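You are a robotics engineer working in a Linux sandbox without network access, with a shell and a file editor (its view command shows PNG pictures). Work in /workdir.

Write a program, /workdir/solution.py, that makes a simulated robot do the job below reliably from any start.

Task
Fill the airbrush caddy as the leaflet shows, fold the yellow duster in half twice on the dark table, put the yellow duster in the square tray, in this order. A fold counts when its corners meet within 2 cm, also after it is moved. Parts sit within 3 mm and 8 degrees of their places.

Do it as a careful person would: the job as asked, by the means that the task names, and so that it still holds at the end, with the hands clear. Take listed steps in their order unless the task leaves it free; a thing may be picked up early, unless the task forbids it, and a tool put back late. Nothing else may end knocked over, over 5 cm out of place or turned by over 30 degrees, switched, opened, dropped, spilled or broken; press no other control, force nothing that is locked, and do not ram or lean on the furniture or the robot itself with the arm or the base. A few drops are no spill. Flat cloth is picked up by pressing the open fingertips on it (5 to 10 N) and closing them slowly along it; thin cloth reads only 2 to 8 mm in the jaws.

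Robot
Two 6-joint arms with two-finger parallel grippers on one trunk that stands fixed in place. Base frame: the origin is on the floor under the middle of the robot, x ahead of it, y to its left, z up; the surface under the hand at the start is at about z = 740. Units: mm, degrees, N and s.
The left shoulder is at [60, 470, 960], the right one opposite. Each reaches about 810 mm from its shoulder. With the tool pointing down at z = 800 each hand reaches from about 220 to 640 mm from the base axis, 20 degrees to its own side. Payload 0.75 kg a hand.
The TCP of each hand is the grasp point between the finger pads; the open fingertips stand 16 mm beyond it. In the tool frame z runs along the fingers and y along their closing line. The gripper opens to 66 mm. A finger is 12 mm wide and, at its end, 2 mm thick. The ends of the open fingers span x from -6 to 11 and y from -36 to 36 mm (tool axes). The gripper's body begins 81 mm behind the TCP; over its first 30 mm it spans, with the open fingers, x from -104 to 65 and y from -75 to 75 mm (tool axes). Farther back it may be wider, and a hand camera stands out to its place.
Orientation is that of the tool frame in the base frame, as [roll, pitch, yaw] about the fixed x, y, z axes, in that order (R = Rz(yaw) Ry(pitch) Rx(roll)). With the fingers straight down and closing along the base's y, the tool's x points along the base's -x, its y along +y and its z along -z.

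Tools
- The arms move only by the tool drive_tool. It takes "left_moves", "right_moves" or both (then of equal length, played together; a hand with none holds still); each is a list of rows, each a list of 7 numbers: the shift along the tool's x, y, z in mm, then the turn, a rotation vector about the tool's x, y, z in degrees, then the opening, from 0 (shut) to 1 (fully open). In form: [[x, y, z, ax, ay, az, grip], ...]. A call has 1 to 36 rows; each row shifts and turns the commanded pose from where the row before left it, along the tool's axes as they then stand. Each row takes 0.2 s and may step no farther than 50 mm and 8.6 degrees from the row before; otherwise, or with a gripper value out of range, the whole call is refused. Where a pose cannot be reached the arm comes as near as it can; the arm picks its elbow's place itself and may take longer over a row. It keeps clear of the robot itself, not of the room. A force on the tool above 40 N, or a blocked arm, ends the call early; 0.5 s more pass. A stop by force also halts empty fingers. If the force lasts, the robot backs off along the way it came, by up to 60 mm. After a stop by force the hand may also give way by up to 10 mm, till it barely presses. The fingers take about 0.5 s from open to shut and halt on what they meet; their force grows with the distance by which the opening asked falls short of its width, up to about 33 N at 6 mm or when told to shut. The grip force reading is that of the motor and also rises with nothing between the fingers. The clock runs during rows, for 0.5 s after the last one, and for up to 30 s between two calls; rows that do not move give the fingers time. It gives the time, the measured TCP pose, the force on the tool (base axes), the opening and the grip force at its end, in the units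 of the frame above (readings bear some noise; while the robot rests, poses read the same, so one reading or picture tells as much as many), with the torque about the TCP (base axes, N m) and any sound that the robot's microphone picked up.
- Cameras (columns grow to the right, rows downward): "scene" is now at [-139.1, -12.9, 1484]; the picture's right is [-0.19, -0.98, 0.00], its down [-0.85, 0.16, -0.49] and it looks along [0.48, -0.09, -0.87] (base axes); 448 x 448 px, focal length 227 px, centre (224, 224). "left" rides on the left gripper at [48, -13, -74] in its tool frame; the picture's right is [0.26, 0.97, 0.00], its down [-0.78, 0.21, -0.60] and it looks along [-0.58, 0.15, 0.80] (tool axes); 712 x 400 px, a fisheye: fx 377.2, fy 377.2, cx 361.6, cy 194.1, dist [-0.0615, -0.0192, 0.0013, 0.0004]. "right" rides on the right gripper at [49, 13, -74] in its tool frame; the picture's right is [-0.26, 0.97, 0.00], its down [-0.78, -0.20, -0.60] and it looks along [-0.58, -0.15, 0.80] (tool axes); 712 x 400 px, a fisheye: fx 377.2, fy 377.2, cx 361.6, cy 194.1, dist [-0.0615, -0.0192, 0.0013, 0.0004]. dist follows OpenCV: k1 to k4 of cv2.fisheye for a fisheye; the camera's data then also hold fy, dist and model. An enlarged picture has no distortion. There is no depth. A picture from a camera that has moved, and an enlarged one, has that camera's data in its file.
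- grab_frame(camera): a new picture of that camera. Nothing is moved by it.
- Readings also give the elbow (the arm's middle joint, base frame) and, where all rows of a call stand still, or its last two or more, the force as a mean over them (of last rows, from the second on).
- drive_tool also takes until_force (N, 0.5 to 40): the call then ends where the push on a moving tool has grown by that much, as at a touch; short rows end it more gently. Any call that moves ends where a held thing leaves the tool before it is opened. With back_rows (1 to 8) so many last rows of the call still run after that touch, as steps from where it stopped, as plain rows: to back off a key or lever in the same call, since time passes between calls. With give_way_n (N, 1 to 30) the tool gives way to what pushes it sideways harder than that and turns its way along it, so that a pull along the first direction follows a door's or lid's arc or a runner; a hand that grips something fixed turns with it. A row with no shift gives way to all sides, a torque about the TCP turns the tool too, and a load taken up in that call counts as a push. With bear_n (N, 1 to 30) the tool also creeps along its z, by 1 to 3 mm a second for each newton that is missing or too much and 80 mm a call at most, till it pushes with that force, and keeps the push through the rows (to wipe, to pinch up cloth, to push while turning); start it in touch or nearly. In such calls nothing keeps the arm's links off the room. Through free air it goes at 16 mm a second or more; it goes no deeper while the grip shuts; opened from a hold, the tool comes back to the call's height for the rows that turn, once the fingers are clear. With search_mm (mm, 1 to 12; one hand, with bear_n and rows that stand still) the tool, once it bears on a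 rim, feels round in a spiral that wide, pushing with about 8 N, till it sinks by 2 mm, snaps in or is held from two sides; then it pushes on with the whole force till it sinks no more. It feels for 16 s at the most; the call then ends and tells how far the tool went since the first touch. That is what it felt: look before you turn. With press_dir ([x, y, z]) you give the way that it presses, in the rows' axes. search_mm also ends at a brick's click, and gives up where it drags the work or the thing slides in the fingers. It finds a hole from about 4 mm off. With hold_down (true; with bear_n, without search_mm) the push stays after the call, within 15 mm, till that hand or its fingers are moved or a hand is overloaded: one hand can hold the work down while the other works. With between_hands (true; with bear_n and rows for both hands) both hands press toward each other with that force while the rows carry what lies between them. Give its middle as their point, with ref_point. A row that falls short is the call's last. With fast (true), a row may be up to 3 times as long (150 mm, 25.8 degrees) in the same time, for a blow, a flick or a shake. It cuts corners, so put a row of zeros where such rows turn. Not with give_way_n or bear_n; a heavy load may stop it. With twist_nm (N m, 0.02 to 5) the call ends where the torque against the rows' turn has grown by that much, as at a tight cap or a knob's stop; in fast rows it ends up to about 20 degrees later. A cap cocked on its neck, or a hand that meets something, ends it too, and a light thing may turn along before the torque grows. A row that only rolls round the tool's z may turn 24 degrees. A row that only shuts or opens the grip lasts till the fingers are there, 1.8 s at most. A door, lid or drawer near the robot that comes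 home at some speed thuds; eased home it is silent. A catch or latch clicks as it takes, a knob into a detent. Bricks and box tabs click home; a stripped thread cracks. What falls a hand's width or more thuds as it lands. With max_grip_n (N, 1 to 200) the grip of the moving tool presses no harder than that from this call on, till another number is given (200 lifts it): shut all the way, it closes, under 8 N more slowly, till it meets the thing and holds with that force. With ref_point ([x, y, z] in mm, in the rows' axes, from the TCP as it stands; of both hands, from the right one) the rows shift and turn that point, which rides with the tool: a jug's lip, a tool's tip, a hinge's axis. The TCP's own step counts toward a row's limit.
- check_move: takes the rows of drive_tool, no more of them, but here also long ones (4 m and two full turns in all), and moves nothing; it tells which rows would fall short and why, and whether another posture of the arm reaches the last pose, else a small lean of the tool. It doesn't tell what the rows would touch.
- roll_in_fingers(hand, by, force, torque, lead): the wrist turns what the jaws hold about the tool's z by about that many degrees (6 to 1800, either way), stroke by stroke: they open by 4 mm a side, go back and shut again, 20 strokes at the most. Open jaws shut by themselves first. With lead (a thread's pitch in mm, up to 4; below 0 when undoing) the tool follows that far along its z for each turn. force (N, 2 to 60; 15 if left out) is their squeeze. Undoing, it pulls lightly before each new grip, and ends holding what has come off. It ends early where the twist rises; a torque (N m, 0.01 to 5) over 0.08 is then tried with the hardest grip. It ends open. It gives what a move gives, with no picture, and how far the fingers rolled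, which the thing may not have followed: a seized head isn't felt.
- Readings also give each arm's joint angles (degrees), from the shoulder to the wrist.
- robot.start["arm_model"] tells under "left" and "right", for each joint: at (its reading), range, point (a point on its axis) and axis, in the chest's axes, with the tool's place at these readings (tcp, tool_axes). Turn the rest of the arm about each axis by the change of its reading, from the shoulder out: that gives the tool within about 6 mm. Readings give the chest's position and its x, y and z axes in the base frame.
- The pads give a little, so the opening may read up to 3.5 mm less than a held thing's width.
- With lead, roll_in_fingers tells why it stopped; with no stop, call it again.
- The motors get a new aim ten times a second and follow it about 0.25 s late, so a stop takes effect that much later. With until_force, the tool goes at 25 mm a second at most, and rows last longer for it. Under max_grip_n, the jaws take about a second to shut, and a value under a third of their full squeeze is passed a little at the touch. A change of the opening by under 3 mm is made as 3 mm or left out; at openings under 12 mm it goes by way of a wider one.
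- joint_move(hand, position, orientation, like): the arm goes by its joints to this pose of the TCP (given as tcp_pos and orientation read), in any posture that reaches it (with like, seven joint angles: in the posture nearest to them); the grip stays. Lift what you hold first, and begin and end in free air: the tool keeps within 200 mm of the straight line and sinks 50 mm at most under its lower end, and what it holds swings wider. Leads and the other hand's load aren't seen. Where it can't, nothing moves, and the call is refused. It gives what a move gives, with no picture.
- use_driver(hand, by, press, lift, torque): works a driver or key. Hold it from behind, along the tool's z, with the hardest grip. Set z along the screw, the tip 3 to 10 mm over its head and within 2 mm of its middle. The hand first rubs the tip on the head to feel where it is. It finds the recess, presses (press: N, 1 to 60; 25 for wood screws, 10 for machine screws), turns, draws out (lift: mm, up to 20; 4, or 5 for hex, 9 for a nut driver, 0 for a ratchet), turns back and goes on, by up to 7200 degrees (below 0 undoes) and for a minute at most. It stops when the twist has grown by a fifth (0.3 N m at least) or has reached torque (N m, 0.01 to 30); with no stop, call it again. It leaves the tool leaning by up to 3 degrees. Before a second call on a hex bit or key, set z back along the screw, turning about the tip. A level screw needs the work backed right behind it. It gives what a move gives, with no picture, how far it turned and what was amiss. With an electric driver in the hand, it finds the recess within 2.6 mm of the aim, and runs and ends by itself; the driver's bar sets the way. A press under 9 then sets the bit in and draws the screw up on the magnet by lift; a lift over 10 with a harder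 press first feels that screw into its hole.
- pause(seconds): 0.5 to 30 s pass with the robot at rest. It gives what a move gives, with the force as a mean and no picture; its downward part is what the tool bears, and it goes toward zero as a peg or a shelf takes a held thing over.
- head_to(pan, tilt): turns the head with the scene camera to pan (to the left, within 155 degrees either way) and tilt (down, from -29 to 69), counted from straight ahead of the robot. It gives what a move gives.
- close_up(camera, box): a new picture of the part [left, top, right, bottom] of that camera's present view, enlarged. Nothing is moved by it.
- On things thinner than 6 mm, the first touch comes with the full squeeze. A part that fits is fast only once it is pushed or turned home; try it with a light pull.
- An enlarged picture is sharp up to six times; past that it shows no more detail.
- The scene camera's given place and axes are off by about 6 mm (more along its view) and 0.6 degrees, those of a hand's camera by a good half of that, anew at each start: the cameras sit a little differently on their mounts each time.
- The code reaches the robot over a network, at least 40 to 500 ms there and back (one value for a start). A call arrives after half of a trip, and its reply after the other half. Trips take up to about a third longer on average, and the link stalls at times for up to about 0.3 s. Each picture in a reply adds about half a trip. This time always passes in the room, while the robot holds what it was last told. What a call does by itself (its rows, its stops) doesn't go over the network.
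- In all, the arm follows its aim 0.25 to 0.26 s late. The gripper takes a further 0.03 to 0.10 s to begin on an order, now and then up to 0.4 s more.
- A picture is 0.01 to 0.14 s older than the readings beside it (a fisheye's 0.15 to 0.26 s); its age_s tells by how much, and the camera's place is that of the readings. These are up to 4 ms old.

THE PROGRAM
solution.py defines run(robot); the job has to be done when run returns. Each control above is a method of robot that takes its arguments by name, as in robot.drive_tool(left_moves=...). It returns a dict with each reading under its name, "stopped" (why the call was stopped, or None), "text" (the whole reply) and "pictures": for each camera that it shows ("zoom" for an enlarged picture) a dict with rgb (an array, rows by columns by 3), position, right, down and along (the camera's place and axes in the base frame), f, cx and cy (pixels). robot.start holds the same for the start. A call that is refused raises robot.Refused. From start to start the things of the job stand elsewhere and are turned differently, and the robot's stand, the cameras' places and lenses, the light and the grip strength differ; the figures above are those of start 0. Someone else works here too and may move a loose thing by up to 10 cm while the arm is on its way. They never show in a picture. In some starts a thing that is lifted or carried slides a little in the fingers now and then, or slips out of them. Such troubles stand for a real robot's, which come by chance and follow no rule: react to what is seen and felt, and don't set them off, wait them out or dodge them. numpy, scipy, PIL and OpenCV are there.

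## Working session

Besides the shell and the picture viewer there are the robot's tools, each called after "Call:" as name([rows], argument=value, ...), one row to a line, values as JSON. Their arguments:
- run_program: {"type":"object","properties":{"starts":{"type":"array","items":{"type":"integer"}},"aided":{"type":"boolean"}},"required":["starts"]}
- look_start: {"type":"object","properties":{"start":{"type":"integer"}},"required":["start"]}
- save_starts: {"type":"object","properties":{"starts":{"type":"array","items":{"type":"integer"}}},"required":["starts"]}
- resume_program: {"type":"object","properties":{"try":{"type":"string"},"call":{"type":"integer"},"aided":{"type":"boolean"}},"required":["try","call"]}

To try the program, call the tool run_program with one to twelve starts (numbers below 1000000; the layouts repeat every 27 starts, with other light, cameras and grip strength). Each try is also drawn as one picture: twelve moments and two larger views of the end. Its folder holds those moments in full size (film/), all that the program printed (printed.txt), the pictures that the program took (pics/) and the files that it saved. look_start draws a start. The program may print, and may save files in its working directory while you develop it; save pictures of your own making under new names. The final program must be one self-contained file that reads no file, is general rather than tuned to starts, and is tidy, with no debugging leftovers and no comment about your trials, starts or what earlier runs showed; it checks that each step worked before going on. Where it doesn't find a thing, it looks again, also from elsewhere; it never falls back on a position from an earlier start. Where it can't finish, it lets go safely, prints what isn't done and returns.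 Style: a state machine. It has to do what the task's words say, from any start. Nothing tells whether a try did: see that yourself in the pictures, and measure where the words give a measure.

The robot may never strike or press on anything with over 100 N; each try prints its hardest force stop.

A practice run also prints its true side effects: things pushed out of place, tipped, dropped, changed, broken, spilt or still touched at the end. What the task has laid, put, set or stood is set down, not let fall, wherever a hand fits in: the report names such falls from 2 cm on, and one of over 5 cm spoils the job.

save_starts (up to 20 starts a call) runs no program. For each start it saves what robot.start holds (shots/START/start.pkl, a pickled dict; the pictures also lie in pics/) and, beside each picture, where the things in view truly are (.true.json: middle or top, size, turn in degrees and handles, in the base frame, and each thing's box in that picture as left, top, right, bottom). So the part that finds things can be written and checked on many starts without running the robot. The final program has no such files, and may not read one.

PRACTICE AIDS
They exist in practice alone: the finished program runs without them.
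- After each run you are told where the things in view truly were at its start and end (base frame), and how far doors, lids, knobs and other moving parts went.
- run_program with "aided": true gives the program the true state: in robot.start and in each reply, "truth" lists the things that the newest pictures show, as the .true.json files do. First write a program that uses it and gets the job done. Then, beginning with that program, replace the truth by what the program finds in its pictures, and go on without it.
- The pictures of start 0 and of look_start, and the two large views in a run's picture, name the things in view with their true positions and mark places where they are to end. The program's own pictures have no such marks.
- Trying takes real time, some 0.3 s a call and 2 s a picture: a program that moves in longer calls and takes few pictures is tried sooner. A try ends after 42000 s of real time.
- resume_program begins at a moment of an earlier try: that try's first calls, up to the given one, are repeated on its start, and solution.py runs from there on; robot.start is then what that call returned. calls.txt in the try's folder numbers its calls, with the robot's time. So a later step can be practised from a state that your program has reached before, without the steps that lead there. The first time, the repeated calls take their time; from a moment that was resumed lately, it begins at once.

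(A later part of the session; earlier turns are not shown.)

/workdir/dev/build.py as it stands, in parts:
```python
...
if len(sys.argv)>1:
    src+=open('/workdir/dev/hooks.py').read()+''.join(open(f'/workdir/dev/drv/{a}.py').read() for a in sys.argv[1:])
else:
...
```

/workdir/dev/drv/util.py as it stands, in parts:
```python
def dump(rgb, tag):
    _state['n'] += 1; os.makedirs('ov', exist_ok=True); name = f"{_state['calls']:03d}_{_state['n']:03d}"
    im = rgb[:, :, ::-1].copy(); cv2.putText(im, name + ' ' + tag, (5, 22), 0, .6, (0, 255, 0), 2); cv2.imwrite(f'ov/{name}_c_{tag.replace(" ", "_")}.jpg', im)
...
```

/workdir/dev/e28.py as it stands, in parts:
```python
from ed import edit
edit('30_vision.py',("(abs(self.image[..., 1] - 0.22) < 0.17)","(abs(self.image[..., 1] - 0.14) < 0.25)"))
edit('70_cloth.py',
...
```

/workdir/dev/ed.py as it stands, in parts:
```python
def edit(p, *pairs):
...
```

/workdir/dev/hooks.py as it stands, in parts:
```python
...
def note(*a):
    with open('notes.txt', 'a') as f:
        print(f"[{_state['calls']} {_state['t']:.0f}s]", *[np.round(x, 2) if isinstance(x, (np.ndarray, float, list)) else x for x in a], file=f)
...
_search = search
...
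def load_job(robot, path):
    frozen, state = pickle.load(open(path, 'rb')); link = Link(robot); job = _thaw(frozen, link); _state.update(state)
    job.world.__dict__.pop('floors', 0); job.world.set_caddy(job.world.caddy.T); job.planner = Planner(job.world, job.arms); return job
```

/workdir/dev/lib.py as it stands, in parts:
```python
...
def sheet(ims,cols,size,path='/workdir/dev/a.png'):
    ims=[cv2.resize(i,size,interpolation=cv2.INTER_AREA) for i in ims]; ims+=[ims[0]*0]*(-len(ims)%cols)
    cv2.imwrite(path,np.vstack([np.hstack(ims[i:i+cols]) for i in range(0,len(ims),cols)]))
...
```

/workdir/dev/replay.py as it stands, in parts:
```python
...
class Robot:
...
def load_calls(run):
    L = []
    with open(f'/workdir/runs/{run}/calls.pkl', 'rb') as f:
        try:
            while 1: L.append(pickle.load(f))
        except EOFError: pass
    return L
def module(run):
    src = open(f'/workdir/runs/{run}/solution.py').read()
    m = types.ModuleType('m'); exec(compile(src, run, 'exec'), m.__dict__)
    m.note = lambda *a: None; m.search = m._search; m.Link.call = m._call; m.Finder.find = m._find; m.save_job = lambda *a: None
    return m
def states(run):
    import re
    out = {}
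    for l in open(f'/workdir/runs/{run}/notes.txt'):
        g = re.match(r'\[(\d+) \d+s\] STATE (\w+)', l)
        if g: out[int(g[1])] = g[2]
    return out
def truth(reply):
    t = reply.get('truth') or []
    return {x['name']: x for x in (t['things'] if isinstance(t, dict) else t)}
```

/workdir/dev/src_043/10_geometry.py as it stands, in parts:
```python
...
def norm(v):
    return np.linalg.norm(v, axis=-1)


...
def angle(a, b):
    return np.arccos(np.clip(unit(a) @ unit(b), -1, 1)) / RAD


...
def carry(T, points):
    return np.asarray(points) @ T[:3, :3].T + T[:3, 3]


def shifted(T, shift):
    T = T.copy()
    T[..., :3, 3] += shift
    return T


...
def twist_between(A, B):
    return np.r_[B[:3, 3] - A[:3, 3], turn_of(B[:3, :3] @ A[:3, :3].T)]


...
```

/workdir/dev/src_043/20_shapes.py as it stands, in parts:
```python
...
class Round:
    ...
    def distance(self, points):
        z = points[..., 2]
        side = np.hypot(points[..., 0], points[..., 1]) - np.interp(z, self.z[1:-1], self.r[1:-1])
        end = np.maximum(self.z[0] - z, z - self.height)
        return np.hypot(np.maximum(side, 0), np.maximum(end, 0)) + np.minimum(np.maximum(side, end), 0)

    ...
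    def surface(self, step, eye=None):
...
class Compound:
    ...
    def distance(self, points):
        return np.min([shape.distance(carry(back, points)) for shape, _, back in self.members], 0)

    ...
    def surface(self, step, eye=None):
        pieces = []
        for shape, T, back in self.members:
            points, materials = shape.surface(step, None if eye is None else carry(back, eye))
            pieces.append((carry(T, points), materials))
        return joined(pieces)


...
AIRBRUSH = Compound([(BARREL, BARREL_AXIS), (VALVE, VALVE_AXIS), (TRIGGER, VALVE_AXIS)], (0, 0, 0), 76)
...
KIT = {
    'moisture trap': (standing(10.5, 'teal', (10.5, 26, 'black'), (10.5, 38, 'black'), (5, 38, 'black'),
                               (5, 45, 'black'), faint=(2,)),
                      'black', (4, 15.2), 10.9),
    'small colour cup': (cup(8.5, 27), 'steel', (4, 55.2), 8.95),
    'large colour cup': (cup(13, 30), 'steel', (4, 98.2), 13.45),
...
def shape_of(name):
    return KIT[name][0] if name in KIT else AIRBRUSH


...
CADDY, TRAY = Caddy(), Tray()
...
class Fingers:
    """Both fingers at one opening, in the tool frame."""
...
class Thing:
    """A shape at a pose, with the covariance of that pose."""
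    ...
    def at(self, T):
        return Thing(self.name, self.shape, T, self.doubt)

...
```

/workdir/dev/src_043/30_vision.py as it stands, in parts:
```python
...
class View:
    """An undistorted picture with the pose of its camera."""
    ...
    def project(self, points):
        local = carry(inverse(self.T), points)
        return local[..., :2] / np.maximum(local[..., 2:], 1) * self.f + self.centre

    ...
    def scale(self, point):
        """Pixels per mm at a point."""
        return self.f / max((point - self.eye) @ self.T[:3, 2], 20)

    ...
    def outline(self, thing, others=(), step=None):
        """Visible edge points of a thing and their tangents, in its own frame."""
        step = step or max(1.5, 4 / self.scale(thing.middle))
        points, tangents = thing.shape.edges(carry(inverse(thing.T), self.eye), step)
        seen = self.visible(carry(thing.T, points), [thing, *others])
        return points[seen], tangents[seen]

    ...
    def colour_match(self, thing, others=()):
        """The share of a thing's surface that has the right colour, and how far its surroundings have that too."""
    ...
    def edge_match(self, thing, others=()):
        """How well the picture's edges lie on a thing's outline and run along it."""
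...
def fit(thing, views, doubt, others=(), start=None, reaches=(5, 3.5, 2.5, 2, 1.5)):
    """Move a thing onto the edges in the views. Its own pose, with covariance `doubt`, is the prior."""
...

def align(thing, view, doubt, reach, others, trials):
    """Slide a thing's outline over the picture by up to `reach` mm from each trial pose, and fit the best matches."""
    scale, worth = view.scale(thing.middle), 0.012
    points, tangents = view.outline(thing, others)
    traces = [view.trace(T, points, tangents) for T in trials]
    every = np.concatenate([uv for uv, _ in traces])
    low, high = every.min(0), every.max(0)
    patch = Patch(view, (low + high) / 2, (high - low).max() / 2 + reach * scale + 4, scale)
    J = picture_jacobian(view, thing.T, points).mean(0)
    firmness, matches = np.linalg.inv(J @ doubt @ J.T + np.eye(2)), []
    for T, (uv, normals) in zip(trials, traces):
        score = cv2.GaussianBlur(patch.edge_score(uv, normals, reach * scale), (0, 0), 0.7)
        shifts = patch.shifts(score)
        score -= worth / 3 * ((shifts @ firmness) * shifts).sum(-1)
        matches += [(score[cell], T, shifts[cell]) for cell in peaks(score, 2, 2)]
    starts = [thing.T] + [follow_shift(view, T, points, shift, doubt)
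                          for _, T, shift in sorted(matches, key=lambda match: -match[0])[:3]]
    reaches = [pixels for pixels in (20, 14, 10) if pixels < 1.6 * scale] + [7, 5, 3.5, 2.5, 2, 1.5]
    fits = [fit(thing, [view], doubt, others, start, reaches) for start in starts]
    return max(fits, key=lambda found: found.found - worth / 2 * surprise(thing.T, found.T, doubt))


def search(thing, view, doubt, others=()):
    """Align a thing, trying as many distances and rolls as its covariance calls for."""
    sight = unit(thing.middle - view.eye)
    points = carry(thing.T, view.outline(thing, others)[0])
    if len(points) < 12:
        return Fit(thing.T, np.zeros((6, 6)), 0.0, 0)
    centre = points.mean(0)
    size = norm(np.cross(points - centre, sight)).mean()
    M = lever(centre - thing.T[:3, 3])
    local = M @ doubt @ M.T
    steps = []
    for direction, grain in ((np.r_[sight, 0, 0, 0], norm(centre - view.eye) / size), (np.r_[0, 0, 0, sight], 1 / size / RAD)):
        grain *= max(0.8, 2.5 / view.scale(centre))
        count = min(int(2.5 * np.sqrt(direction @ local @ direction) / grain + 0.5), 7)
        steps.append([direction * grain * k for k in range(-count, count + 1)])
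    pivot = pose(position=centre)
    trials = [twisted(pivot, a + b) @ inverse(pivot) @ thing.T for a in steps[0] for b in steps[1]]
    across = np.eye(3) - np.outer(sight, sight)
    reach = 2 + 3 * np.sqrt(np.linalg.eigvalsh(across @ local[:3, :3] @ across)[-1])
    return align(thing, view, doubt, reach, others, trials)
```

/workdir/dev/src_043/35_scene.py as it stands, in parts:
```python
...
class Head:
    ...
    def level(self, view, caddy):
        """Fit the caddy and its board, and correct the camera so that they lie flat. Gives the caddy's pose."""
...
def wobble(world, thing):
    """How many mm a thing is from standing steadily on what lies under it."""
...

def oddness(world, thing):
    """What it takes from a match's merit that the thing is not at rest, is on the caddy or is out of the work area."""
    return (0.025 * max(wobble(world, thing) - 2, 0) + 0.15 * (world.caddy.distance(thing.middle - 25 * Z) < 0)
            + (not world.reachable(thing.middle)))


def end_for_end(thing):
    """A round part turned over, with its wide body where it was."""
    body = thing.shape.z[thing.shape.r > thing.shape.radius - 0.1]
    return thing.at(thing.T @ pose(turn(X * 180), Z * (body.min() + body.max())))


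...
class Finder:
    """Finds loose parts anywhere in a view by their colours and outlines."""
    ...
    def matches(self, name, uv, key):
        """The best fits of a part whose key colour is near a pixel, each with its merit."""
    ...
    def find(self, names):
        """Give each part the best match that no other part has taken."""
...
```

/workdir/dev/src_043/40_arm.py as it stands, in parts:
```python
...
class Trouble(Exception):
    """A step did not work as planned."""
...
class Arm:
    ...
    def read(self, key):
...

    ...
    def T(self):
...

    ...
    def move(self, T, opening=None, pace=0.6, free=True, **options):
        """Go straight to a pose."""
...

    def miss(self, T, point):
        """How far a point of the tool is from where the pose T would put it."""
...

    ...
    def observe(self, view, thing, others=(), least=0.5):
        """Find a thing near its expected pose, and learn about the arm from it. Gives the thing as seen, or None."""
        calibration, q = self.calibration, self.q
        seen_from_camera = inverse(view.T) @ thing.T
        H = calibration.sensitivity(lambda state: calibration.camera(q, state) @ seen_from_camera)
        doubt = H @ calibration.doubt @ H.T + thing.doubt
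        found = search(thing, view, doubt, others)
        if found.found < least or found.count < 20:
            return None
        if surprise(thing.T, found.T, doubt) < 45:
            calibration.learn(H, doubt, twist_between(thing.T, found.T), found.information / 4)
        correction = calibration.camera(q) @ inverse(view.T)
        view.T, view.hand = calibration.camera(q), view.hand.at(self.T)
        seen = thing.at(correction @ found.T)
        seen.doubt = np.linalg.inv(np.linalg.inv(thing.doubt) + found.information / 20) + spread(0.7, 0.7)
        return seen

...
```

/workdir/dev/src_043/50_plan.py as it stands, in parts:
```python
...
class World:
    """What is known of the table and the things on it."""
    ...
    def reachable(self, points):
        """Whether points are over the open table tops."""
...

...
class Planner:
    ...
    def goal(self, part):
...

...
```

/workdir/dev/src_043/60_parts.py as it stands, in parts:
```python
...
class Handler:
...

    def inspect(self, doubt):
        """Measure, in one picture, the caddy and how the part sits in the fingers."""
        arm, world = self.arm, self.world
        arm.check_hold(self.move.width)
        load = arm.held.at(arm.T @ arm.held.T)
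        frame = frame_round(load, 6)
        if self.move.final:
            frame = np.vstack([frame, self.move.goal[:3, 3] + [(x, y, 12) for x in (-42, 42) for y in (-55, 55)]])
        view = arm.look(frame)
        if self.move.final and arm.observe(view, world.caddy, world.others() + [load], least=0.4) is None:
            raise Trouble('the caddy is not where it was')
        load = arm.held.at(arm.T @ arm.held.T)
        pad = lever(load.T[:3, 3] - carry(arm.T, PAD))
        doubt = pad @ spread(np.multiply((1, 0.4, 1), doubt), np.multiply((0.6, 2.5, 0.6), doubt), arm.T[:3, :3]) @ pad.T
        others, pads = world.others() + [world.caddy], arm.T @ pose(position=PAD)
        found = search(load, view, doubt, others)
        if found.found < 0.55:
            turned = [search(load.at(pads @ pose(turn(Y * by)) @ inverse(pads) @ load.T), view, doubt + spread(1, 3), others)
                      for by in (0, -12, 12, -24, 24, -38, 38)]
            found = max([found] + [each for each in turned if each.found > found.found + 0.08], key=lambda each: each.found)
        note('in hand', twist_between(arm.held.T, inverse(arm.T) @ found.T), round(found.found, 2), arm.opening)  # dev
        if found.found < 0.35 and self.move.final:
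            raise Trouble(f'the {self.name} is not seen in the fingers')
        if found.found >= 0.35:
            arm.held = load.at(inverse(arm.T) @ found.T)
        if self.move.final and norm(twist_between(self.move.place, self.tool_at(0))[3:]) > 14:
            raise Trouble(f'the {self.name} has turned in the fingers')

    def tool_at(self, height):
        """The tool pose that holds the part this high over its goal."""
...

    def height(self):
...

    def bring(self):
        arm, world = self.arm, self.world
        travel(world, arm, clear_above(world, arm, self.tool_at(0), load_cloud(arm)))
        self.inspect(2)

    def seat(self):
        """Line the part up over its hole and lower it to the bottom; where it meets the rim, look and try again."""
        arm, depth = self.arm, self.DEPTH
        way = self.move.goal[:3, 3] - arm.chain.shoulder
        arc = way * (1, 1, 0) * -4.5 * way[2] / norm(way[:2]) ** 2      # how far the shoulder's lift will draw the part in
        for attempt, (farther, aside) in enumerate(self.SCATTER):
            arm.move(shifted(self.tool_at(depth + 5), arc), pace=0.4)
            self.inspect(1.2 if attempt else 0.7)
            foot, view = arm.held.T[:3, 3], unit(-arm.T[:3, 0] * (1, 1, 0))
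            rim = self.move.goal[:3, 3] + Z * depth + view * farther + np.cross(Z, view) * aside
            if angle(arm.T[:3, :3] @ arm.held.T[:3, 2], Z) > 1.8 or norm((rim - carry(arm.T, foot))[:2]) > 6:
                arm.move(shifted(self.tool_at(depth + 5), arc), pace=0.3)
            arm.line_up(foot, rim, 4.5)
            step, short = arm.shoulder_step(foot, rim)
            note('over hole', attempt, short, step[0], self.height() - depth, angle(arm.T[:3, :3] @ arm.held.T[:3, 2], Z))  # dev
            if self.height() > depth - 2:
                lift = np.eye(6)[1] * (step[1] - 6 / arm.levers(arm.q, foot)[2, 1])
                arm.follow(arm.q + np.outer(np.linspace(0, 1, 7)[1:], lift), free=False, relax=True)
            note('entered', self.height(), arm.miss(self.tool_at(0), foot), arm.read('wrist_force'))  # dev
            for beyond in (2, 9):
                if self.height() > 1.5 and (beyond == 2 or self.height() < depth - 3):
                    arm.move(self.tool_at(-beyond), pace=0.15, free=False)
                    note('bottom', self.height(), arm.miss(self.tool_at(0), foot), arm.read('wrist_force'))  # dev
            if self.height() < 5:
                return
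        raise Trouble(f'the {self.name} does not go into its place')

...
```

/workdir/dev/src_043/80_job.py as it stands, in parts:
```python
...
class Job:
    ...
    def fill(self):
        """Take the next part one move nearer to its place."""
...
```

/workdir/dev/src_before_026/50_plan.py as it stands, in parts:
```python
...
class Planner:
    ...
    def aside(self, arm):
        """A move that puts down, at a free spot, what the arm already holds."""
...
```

View /workdir/dev/a.png

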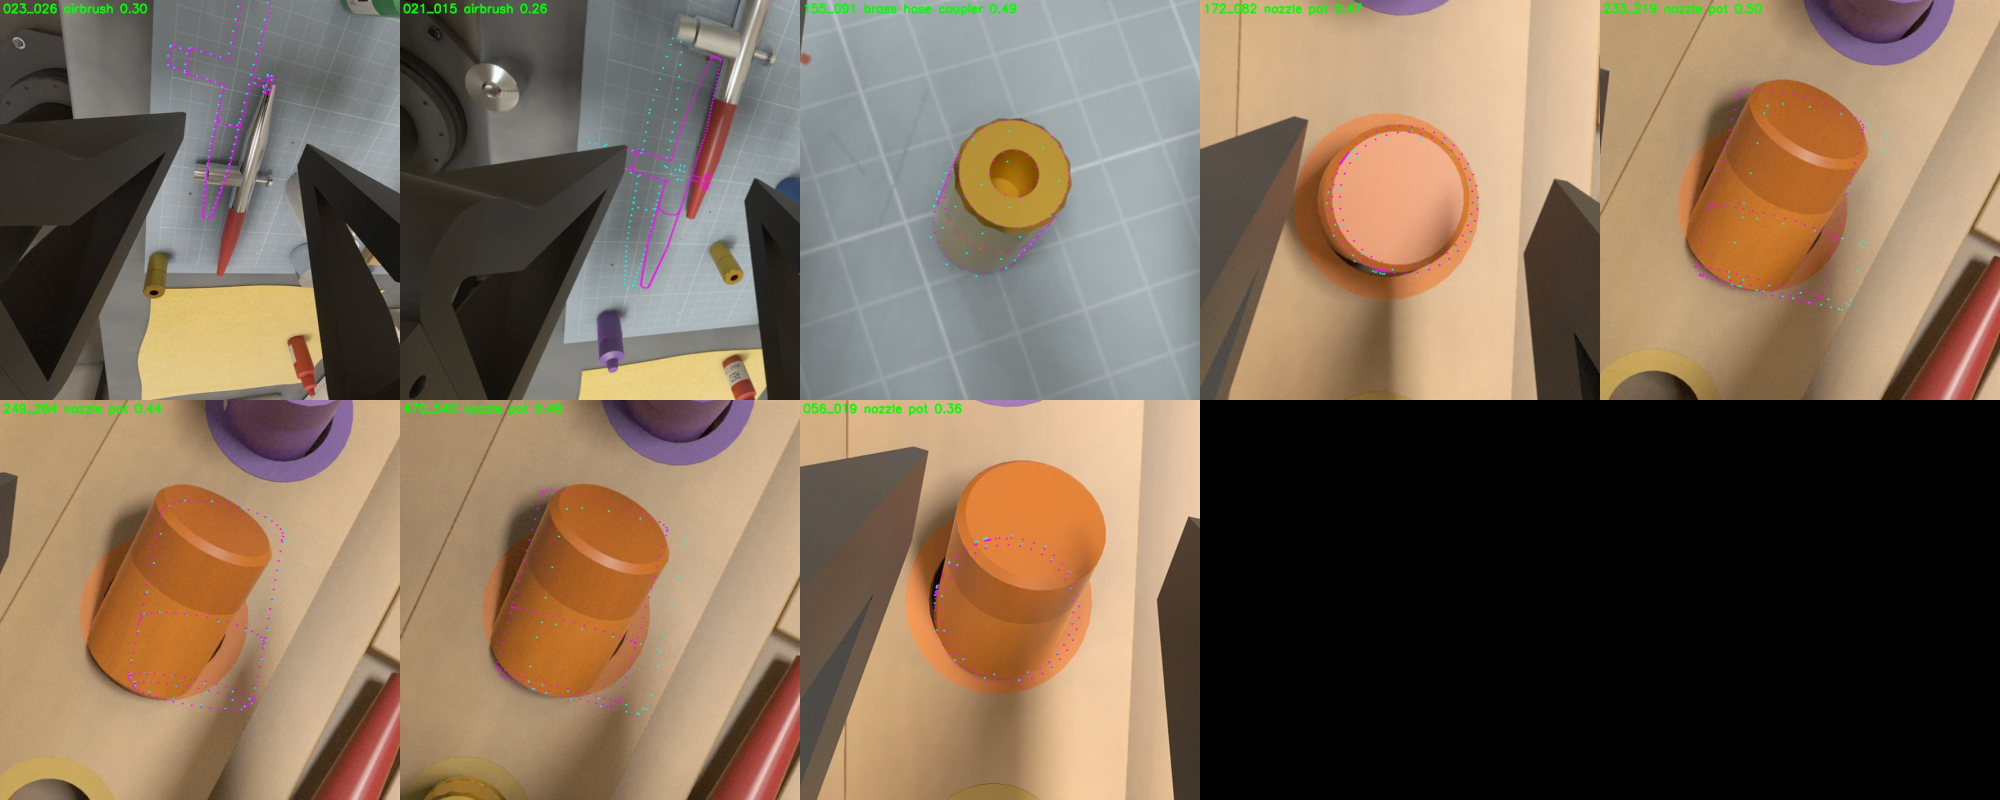

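```bash
cd /workdir/dev; cat > corp.py <<'EOF'
"""Collect the inputs of search() in sight/inspect/weighed by replaying fill states."""
import sys,glob,pickle,os,re,numpy as np
from replay import *
def collect(run,only=None):
    calls=load_calls(run); m=module(run); out=[]; st=states(run); keys=sorted(st)
    txt=open(f'/workdir/runs/{run}/notes.txt').read()
    for n,nx in zip(keys,keys[1:]+[len(calls)]):
        if st[n]!='fill': continue
        seg=[l for l in txt.splitlines() if (g:=re.match(r'\[(\d+) ',l)) and n<=int(g[1])<nx]
        plan=[l for l in seg if 'PLAN' in l]
        if not plan or (only and not any(o in plan[0] for o in only)): continue
        robot=Robot(calls,n); job=m.load_job(robot,f'/workdir/runs/{run}/jobs/{n}.pkl')
        def search(thing,view,doubt,others=()):
            f=m._search(thing,view,doubt,others); who=sys._getframe(1).f_code.co_name
            if who=='observe': who=sys._getframe(2).f_code.co_name
            if who in('sight','inspect') and thing.name in m.KIT:
                t=truth(calls[robot.n-1][2]); 
                out.append(dict(run=run,n=robot.n,who=who,name=thing.name,T=thing.T,doubt=doubt,fitT=f.T,found=f.found,
                  view=dict(rgb=view.rgb,f=view.f,centre=view.centre,T=view.T.copy(),balance=view.balance,hand=(view.hand.shape.half*2-1,view.hand.T)),
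                  others=[(o.name,o.T) for o in others],truth=t.get(thing.name)))
            return f
        m.search=search
        try: job.fill()
        except (End,m.Trouble) as e: pass
    return out
if __name__=='__main__':
    only=sys.argv[1].split(',')
    for run in sys.argv[2:]:
        p=f'cache/corp_{run}.pkl'
        if os.path.exists(p): continue
        L=collect(run,only); pickle.dump(L,open(p,'wb')); print(run,len(L),flush=True)
EOF
R=$(grep -l "PLAN large colour cup right\|PLAN small colour cup right\|PLAN large colour cup left False\|PLAN small colour cup left False" ../runs/04*/notes.txt | cut -d/ -f3); echo $R; time python corp.py "colour cup" 042_start6773
```

```text
042_start6773 043_start1739
042_start6773 0
real	0m20.948s
user	0m16.569s
sys	0m0.584s
```

```bash
cd /workdir/dev; rm cache/corp_042_start6773.pkl; sed -i 's/except (End,m.Trouble) as e: pass/except (End,m.Trouble) as e: print("  ",n,repr(e))/' corp.py; sed -i 's/        m.search=search/        m.search=search; m.Job.waiting=property(lambda s,nm=re.search(r"PLAN (.*?) (left|right)",plan[0])[1]:[nm])/' corp.py; python corp.py "colour cup" 042_start6773
```

```text
   9 Trouble('the large colour cup is not where it was expected')
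   49 Trouble('the large colour cup is not where it was expected')
   67 Trouble('the large colour cup is not where it was expected')
   85 Trouble('the large colour cup is not where it was expected')
042_start6773 4
```

```bash
cd /workdir/dev; cat lib.py; cat > e40.py <<'EOF'
from lib import *
import pickle,cv2
np.set_printoptions(linewidth=200,suppress=True,precision=2)
def load(e):
    v=e['view']; view=View(v['rgb'],v['f'],v['centre'],v['T'],Thing('fingers',Fingers(v['hand'][0]),v['hand'][1])); view.balance=v['balance']
    return view,Thing(e['name'],shape_of(e['name']),e['T']),[Thing(n,CADDY if n=='caddy' else shape_of(n),T) for n,T in e['others']]
def draw(view,thing,Ts,others,size=500):
    im=(255*(view.rgb[:,:,::-1]/255)**.75).astype('u1').copy()
    for T,col in zip(Ts,((255,0,255),(0,255,0),(255,255,0))):
        p,_=view.outline(thing.at(T),others)
        for u,v in view.project(carry(T,p))-.5: cv2.circle(im,(int(u*16),int(v*16)),18,col,-1,cv2.LINE_AA,4)
    return cv2.resize(im,(size,size))
if __name__=='__main__':
    ims=[]
    for e in pickle.load(open('cache/corp_042_start6773.pkl','rb')):
        view,thing,others=load(e); print(view.scale(thing.middle),np.sqrt(np.diag(e['doubt'])))
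        res=[]
        for dx in range(-2,9):
          for dz in (-4,0,4):
            f=fit(thing,[view],e['doubt'],others,shifted(thing.T,(dx,1,dz)),(7,5,3.5,2.5,2,1.5))
            res.append((f.found,view.edge_match(thing.at(f.T),others),view.colour_match(thing.at(f.T),others),twist_between(thing.T,f.T),f.T))
        res.sort(key=lambda r:-r[0])
        for r in res[:5]: print('%.2f %.2f'%r[:2],np.array(r[2]),r[3])
        near=[r for r in res if r[3][0]<4.5]
        for r in near[:3]: print('   near %.2f %.2f'%r[:2],np.array(r[2]),r[3])
        ims.append(draw(view,thing,[res[0][4],near[0][4]],others))
    cv2.imwrite('a.png',np.hstack(ims))
EOF
python e40.py
```

```text
import glob,os,sys,pickle,json
os.environ.setdefault('OPENBLAS_NUM_THREADS','1')
exec(compile(''.join(open(f).read() for f in sorted(glob.glob('/workdir/src/*.py'))),'/workdir/dev/_all.py','exec'))
np.set_printoptions(linewidth=200,suppress=True,precision=2)
def draw(view,things,others=(),k=1,box=None):
    im=cv2.resize((255*(view.rgb[:,:,::-1]/255)**.75).astype('u1'),None,fx=k,fy=k,interpolation=cv2.INTER_CUBIC)
    for t in things:
        p,tg=view.outline(t,[o for o in list(things)+list(others) if o is not t])
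        for u,v in view.project(carry(t.T,p))*k-.5: cv2.circle(im,(int(u*16),int(v*16)),14,(255,0,255),-1,cv2.LINE_AA,4)
    if box is not None:
        b=(np.array(box)*k).astype(int); im=im[max(b[1],0):b[3],max(b[0],0):b[2]]
    return im
def sheet(ims,cols,size,path='/workdir/dev/a.png'):
    ims=[cv2.resize(i,size,interpolation=cv2.INTER_AREA) for i in ims]; ims+=[ims[0]*0]*(-len(ims)%cols)
    cv2.imwrite(path,np.vstack([np.hstack(ims[i:i+cols]) for i in range(0,len(ims),cols)]))
def truth(s):
    th={}
    for c in ['scene','left','right']:
        for t in json.load(open(f'/workdir/shots/{s%27}/pics/000_{c}.true.json'))['things']: th[t['name']]=t
    return th
10.618784718164214 [3.21 3.21 2.46 2.54 2.53 2.54]
0.79 0.71 [0.51 0.32] [ 2.96  2.03  1.25  0.3  -0.06  0.07]
0.78 0.71 [0.51 0.32] [2.96 2.02 1.26 0.28 0.02 0.06]
0.46 0.46 [0.57 0.18] [ 4.89  1.6   1.43 -0.79 -0.1  -0.73]
0.42 0.32 [0.54 0.33] [ 2.92  0.88  1.31 -0.24 -0.04  0.12]
0.41 0.44 [0.52 0.31] [ 1.58  1.75  1.72 -0.52  0.07  1.16]
   near 0.79 0.71 [0.51 0.32] [ 2.96  2.03  1.25  0.3  -0.06  0.07]
   near 0.78 0.71 [0.51 0.32] [2.96 2.02 1.26 0.28 0.02 0.06]
   near 0.42 0.32 [0.54 0.33] [ 2.92  0.88  1.31 -0.24 -0.04  0.12]
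10.41975513434668 [3.26 3.25 2.51 2.55 2.54 2.55]
0.40 0.35 [0.59 0.14] [ 4.13  0.24 -0.59 -1.05 -0.13 -0.32]
0.39 0.32 [0.55 0.25] [ 2.75  0.77 -1.07  1.31 -0.03  1.16]
0.38 0.47 [0.53 0.32] [ 2.28  0.69 -0.13 -2.5  -0.13 -1.3 ]
0.38 0.37 [0.51 0.25] [ 2.87  0.5   1.69 -1.45 -0.13  0.3 ]
0.37 0.37 [0.53 0.34] [ 0.84  1.11  1.9  -1.01 -0.05 -0.39]
   near 0.40 0.35 [0.59 0.14] [ 4.13  0.24 -0.59 -1.05 -0.13 -0.32]
   near 0.39 0.32 [0.55 0.25] [ 2.75  0.77 -1.07  1.31 -0.03  1.16]
   near 0.38 0.47 [0.53 0.32] [ 2.28  0.69 -0.13 -2.5  -0.13 -1.3 ]
10.494076960814672 [3.21 3.21 2.46 2.54 2.53 2.54]
0.80 0.71 [0.51 0.35] [ 3.06  1.58  1.08  0.54 -0.07  0.02]
0.80 0.71 [0.51 0.35] [ 3.07  1.58  1.08  0.53 -0.06  0.01]
0.80 0.71 [0.51 0.35] [ 3.06  1.58  1.09  0.53 -0.06  0.02]
0.46 0.48 [0.53 0.3 ] [ 4.16  1.33  1.18 -0.24 -0.12 -0.88]
0.46 0.50 [0.56 0.19] [ 4.97  1.44  1.61  0.48 -0.17 -1.08]
   near 0.80 0.71 [0.51 0.35] [ 3.06  1.58  1.08  0.54 -0.07  0.02]
   near 0.80 0.71 [0.51 0.35] [ 3.07  1.58  1.08  0.53 -0.06  0.01]
   near 0.80 0.71 [0.51 0.35] [ 3.06  1.58  1.09  0.53 -0.06  0.02]
10.438001783341624 [3.17 3.19 2.42 2.54 2.53 2.54]
0.84 0.72 [0.54 0.29] [ 2.61  1.83  0.44  0.1   0.02 -0.05]
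0.83 0.72 [0.54 0.29] [ 2.61  1.83  0.46  0.11 -0.15 -0.04]
0.46 0.37 [0.57 0.3 ] [ 2.54  1.19  0.67  0.79 -0.06  0.12]
0.46 0.37 [0.57 0.29] [ 2.55  1.19  0.67  0.8  -0.06  0.1 ]
0.44 0.32 [0.53 0.3 ] [ 2.54  0.53  0.31 -0.33 -0.04  0.05]
   near 0.84 0.72 [0.54 0.29] [ 2.61  1.83  0.44  0.1   0.02 -0.05]
   near 0.83 0.72 [0.54 0.29] [ 2.61  1.83  0.46  0.11 -0.15 -0.04]
   near 0.46 0.37 [0.57 0.3 ] [ 2.54  1.19  0.67  0.79 -0.06  0.12]
```

View /workdir/dev/a.png

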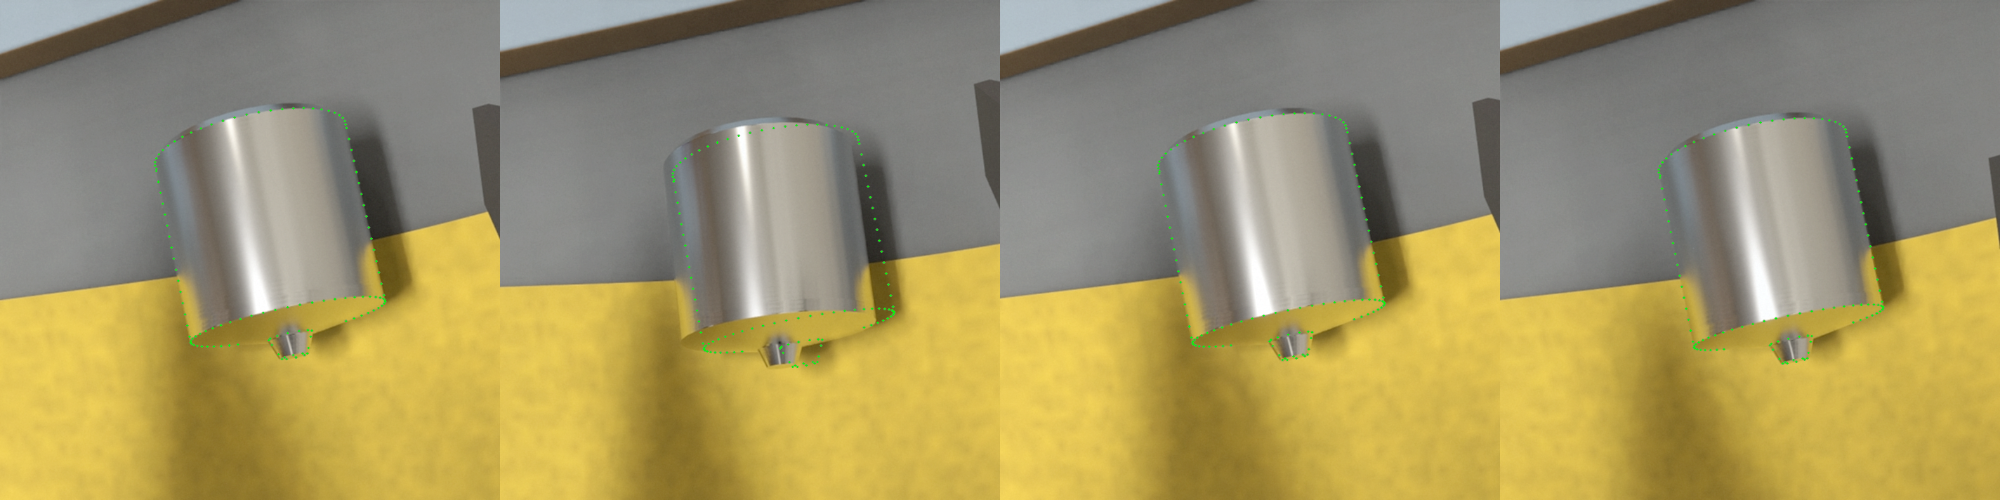

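```bash
cd /workdir/dev; python - <<'EOF'
from ed import edit
edit('30_vision.py',
("def align(thing, view, doubt, reach, others, trials):\n    \"\"\"Slide a thing's outline over the picture by up to `reach` mm from each trial pose, and fit the best matches.\"\"\"",
 "def align(thing, view, doubt, reach, others, trials, fine):\n    \"\"\"Slide a thing's outline over the picture by up to `reach` mm from each trial pose, and fit the best matches.\n    With `fine`, faint sharp edges count for more than broad ones, such as reflections.\"\"\""),
("reach * scale + 4, scale)\n    J =","reach * scale + 4, scale / (2.5 if fine else 1))\n    J ="),
("key=lambda match: -match[0])[:3]]\n    reaches = [pixels for pixels in (20, 14, 10) if pixels < 1.6 * scale] +",
 "key=lambda match: -match[0])[:8 if fine else 3]]\n    reaches = [pixels for pixels in (20, 14, 10) if pixels < 1.6 * scale and not fine] +"),
("def search(thing, view, doubt, others=()):\n    \"\"\"Align a thing, trying as many distances and rolls as its covariance calls for.\"\"\"",
 "def search(thing, view, doubt, others=(), enough=0):\n    \"\"\"Align a thing, trying as many distances and rolls as its covariance calls for.\n    Where less than `enough` of its edges are found, look once more, finely.\"\"\""),
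("    return align(thing, view, doubt, reach, others, trials)",
 "    found = align(thing, view, doubt, reach, others, trials, False)\n    if found.found < enough:\n        again = align(thing, view, doubt, reach, others, trials, True)\n        found = again if again.found > found.found + 0.05 else found\n    return found"))
EOF
python - <<'EOF'
import re
s=open('hooks.py').read()
s=s.replace("def search(thing, view, doubt, others=()):\n    f = _search(thing, view, doubt, others)","def search(thing, view, doubt, others=(), enough=0):\n    f = _search(thing, view, doubt, others, enough)")
open('hooks.py','w').write(s)
s=open('corp.py').read()
s=s.replace("        if not plan or (only and not any(o in plan[0] for o in only)): continue",
"""        if not plan or 'airbrush' in plan[0]: continue
        after=seg[seg.index(plan[0]):]
        if not any((g:=re.search(r'search (?!caddy|duster|fingertips).*\\] (\\S+) \\d+$',l)) and float(g[1])<0.66 for l in after): continue""")
open('corp.py','w').write(s)
EOF
ls ../runs | grep "^04[0-3]" > /tmp/rl; (timeout 550 python corp.py x $(sed -n '1~2p' /tmp/rl | tac) > /tmp/c1.log 2>&1 &) ; timeout 550 python corp.py x $(sed -n '2~2p' /tmp/rl | tac) > /tmp/c2.log 2>&1; sleep 5; grep -v "^ " /tmp/c1.log /tmp/c2.log | cut -d: -f2 | tr '\n' ' '; grep -h "^ " /tmp/c1.log /tmp/c2.log | grep -c End
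```

```text
043_start1843 5 043_start1810 3 043_start1802 3 043_start1773 0 043_start1739 5 043_start1705 11 042_start6713 5 042_start6656 0 042_start6595 5 043_start1858 5 043_start1835 0 043_start1806 4 043_start1774 8 043_start1744 5 043_start1710 21 042_start6802 5 042_start6745 0 042_start6684 0 042_start6628 5 042_start6566 0 042_start6509 0 041_start6461 0 041_start6423 0 041_start6363 0 041_start6300 11 041_start6253 0 041_start6202 5 040_start6135 5 040_start6099 0 040_start6040 0 040_start5978 0 040_start5917 0 040_start5885 0 4
```

```bash
cd /workdir/dev; cat > e41.py <<'EOF'
from e40 import *
import time
ims=[];n=0;t0=time.time()
for p in sorted(glob.glob('cache/corp_*.pkl')):
    for e in pickle.load(open(p,'rb')):
        view,thing,others=load(e); n+=1
        if e['found']>0.72 or '1710' in p and e['n']>200: continue
        a=search(thing,view,e['doubt'],others); b=search(thing,view,e['doubt'],others,1)
        d=twist_between(a.T,b.T)
        if b.found>a.found:
            print(e['run'],e['n'],e['who'],e['name'],'%.2f %.2f'%(a.found,b.found),d); ims.append(draw(view,thing,[a.T,b.T],others,400))
print(n,time.time()-t0); sheet(ims,5,(400,400))
EOF
python e41.py
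```

```text
041_start6300 51 inspect brass hose coupler 0.53 0.66 [-0.42 -2.9   0.61  5.42  1.03 -0.48]
041_start6300 51 inspect brass hose coupler 0.59 0.76 [-1.52 -4.45 -0.5   8.93  3.92 -0.15]
042_start6537 20 sight nozzle pot 0.56 0.87 [ 1.57  0.59  7.97  0.17 -0.67  0.65]
042_start6595 43 sight large colour cup 0.63 0.71 [-0.38  0.33  0.2   0.67  0.82  0.54]
042_start6773 40 sight large colour cup 0.40 0.79 [-4.43  0.71 -2.48  0.75  0.19  2.13]
042_start6773 58 sight large colour cup 0.44 0.79 [-3.83 -1.46  2.63 -4.18  0.14  0.54]
042_start6773 76 sight large colour cup 0.40 0.80 [-4.28 -0.02  0.1  -0.87  0.22  2.03]
042_start6773 94 sight large colour cup 0.47 0.84 [-3.49  0.04 -0.86 -0.71  0.28  1.86]
043_start1710 133 sight needle oil bottle 0.62 0.68 [-1.47 -0.13  0.91 -0.22  1.57  0.14]
043_start1802 173 inspect nozzle pot 0.71 0.79 [ 0.02  0.07 -0.02 -0.28  0.02 -0.05]
043_start1806 109 sight large colour cup 0.65 0.76 [ 0.06  0.13  0.02  0.31 -0.12 -0.58]
120 36.06792902946472
```

View /workdir/dev/a.png

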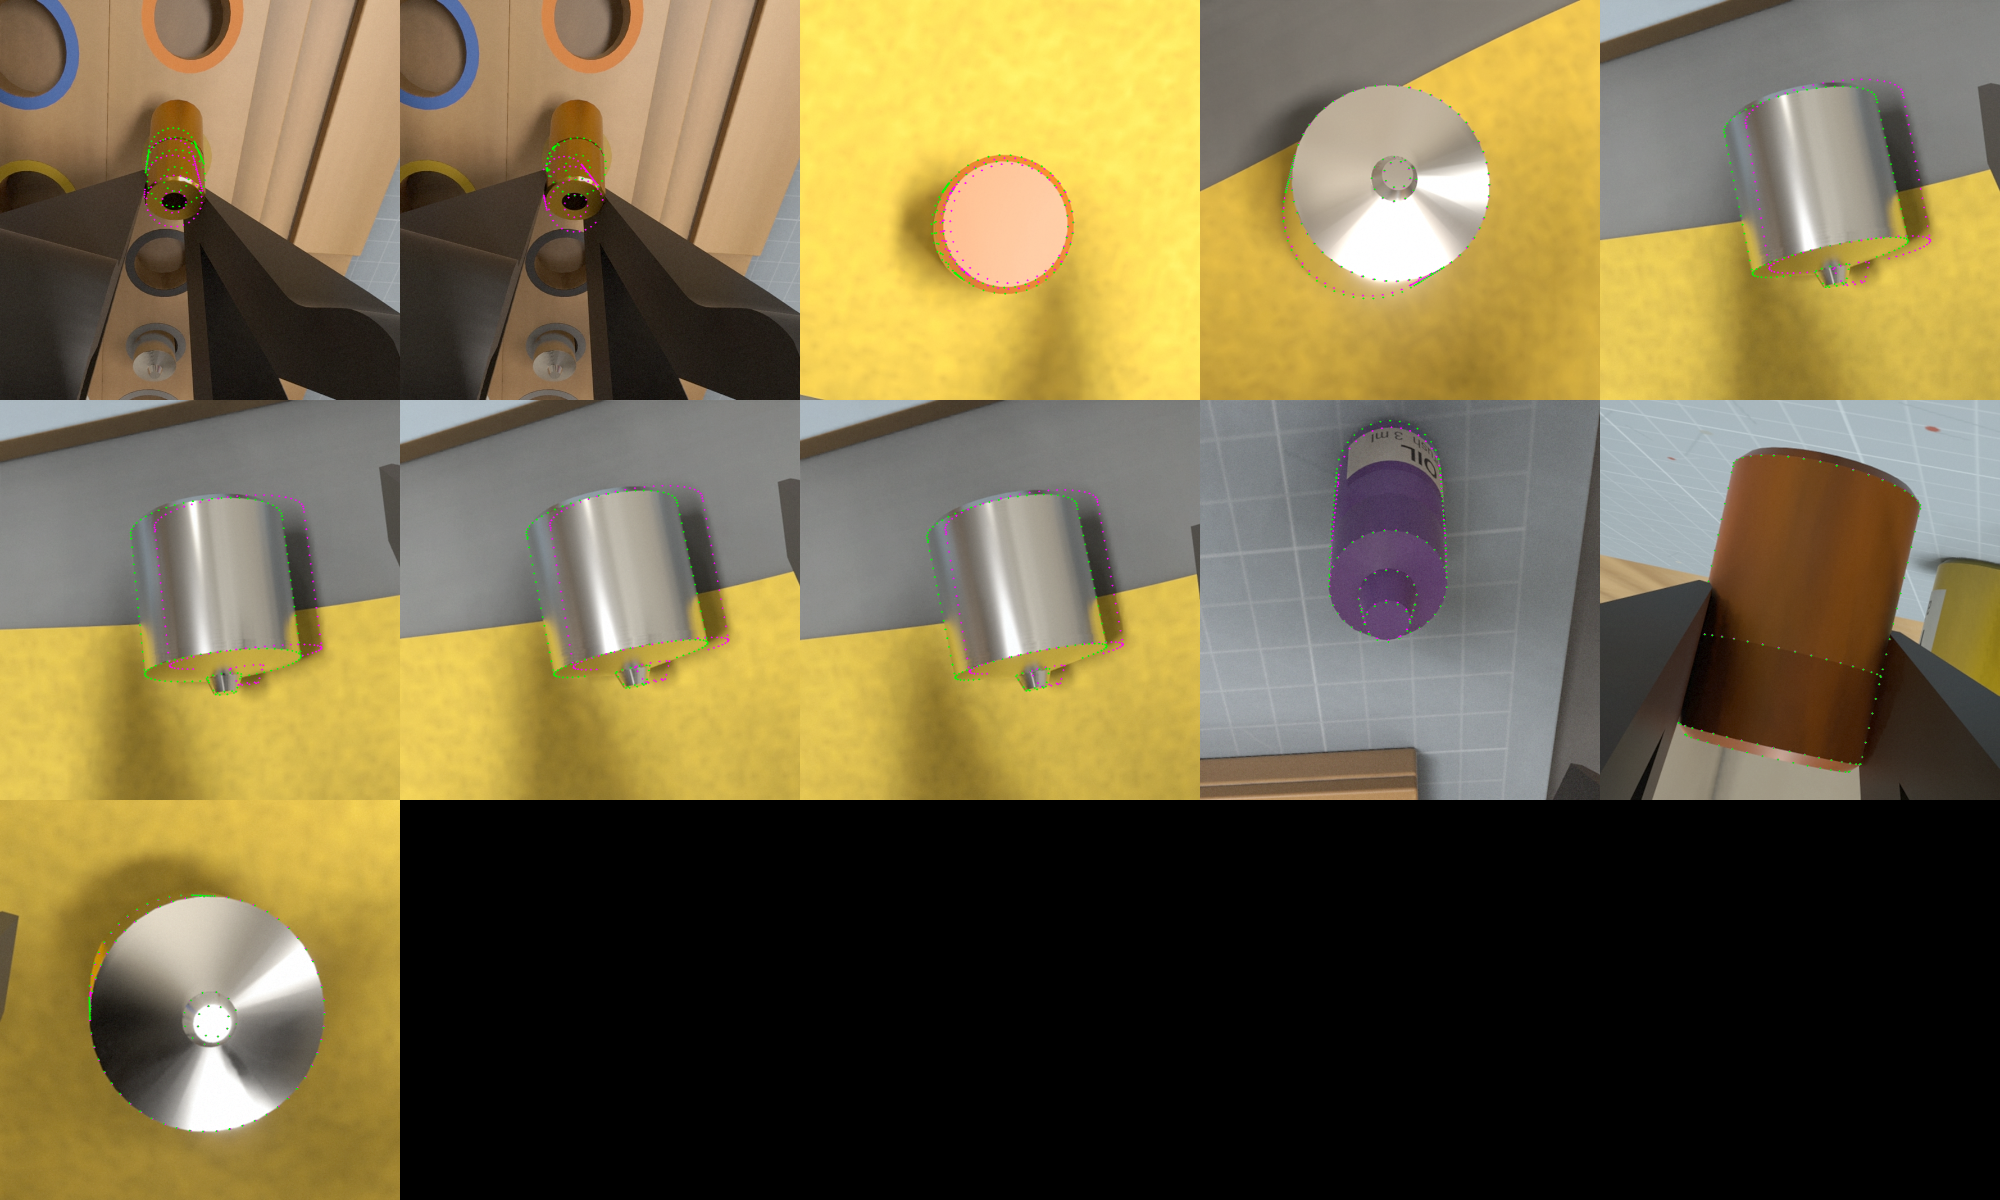

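```bash
cd /workdir/dev; python - <<'EOF'
from ed import edit
edit('40_arm.py',("        found = search(thing, view, doubt, others)\n        if found.found < least","        found = search(thing, view, doubt, others, 0.7 * (thing.name in KIT))\n        if found.found < least"))
edit('35_scene.py',
(("def oddness(world, thing):","def end_for_end"),
'''def leans_on_nothing(world, thing):
    """Whether a round part is neither upright nor lying although the ground under it is level."""
    if thing.shape is AIRBRUSH or not 0.3 < abs(thing.T[2, 2]) < 0.975:
        return False
    points = carry(thing.T, thing.shape.surface(4)[0])
    return np.ptp(points[:, 2] - np.min([floor.distance(points) for floor in world.floors], 0)) < 1


def oddness(world, thing):
    """What it takes from a match's merit that the thing is not at rest, is on the caddy or is out of the work area."""
    on_caddy = world.caddy.distance(thing.middle - 25 * Z) < 0
    return (0.025 * max(wobble(world, thing) - 2, 0) + (0.15 if on_caddy else 0.3 * leans_on_nothing(world, thing))
            + (not world.reachable(thing.middle)))


'''))
edit('60_parts.py',
("    def inspect(self, doubt):\n        \"\"\"Measure, in one picture, the caddy and how the part sits in the fingers.\"\"\"",
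 "    def inspect(self, doubt, sure=0.55):\n        \"\"\"Measure, in one picture, the caddy and how the part sits in the fingers.\n        Where less than `sure` of its edges are found, see whether it has turned between the pads.\"\"\""),
("        found = search(load, view, doubt, others)\n        if found.found < 0.55:","        found = search(load, view, doubt, others, 0.7)\n        if found.found < sure:"),
("            self.inspect(1.2 if attempt else 0.7)","            self.inspect(*((1.2, 0.68) if attempt else (0.7, 0.55)))"),
(("            for beyond in (2, 9):","        raise Trouble(f'the {self.name} does not go into its place')"),
'''            # A part that rests on the rim gives way too, by tipping in the fingers; but then it also strays aside.
            slack = min(attempt, 4) / 2
            for beyond, highest in ((2, np.inf), (9, 5 + 2 * slack)):
                if 1.5 < self.height() < highest and (beyond == 2 or self.astray() < 3.5 + slack):
                    arm.move(self.tool_at(-beyond), pace=0.15, free=False)
                    note('bottom', self.height(), arm.miss(self.tool_at(0), foot), arm.read('wrist_force'))  # dev
            if self.height() < 2.6 + slack and self.astray() < 4.4 + slack / 2:
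                return
'''),
("    def bring(self):","    def astray(self):\n        return norm(((self.arm.T @ self.arm.held.T)[:3, 3] - self.move.goal[:3, 3])[:2])\n\n    def bring(self):"))
EOF
cat > e42.py <<'EOF'
# the scene finder on all saved starts: compare with the truth
from lib import *
import re
for run in sys.argv[1:]:
    p=sorted(glob.glob(f'/workdir/runs/{run}/ov/009_001.pkl'))[0]; d=pickle.load(open(p,'rb'))
    view=View(d['rgb'],d['f'],d['centre'],d['T']); view.balance=d['balance']; w=World(d['caddy'])
    names=[n for n in KIT if 'cup' in n or 'pot' in n or 'coupler' in n]
    found=Finder(view,w).find(names); th=truth(int(run.split('start')[1]))
    print(run,int(run.split('start')[1])%27,' | '.join(f"{n[:7]} {angle(found[n].T[:3,2],Z):.0f}/{th[n]['tilt']} {norm((found[n].middle-th[n]['centre'])):.0f} m{found[n].merit:.2f}{'' if found[n].plain else '*'}" if n in found and n in th else n+' -' for n in names),flush=True)
EOF
(python e42.py 043_start1710 040_start5949 042_start6773 040_start6099 > /tmp/a.log &); for l in 3 8; do for d in $(ls ../runs | grep "^0[34]"); do n=${d##*start}; [ $((n%27)) = $l ] && [ -f ../runs/$d/ov/009_001.pkl ] && echo $d; done | tail -2; done > /tmp/rl; python e42.py $(cat /tmp/rl); sleep 5; cat /tmp/a.log
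```

```text
040_start6105 3 small c 0/0 12 m1.05 | large c 23/23 13 m1.03* | nozzle  1/1 11 m1.40 | brass h 1/0 13 m1.39
042_start6537 3 small c 0/0 10 m0.99 | large c 24/23 11 m1.03* | nozzle  1/1 7 m1.39 | brass h 2/0 11 m1.37
036_start4679 8 small c 86/0 304 m0.78* | large c 24/25 6 m1.01* | nozzle pot - | brass h 1/0 5 m1.37
041_start6461 8 small c 0/0 7 m0.87 | large c 24/25 7 m1.00* | nozzle pot - | brass h 2/0 7 m1.38
043_start1710 9 small c 0/0 8 m1.15 | large c 0/0 11 m1.11 | nozzle  1/0 11 m1.41 | brass hose coupler -
040_start5949 9 small c 0/0 6 m1.13 | large c 0/0 5 m1.07 | nozzle  1/0 5 m1.39 | brass hose coupler -
042_start6773 23 small c 1/0 5 m1.12 | large c 87/86 126 m0.96* | nozzle  1/0 5 m1.38 | brass h 2/0 5 m1.38
040_start6099 24 small c 1/0 9 m1.09 | large c 0/0 8 m1.21 | nozzle  1/2 8 m1.39 | brass hose coupler -
```

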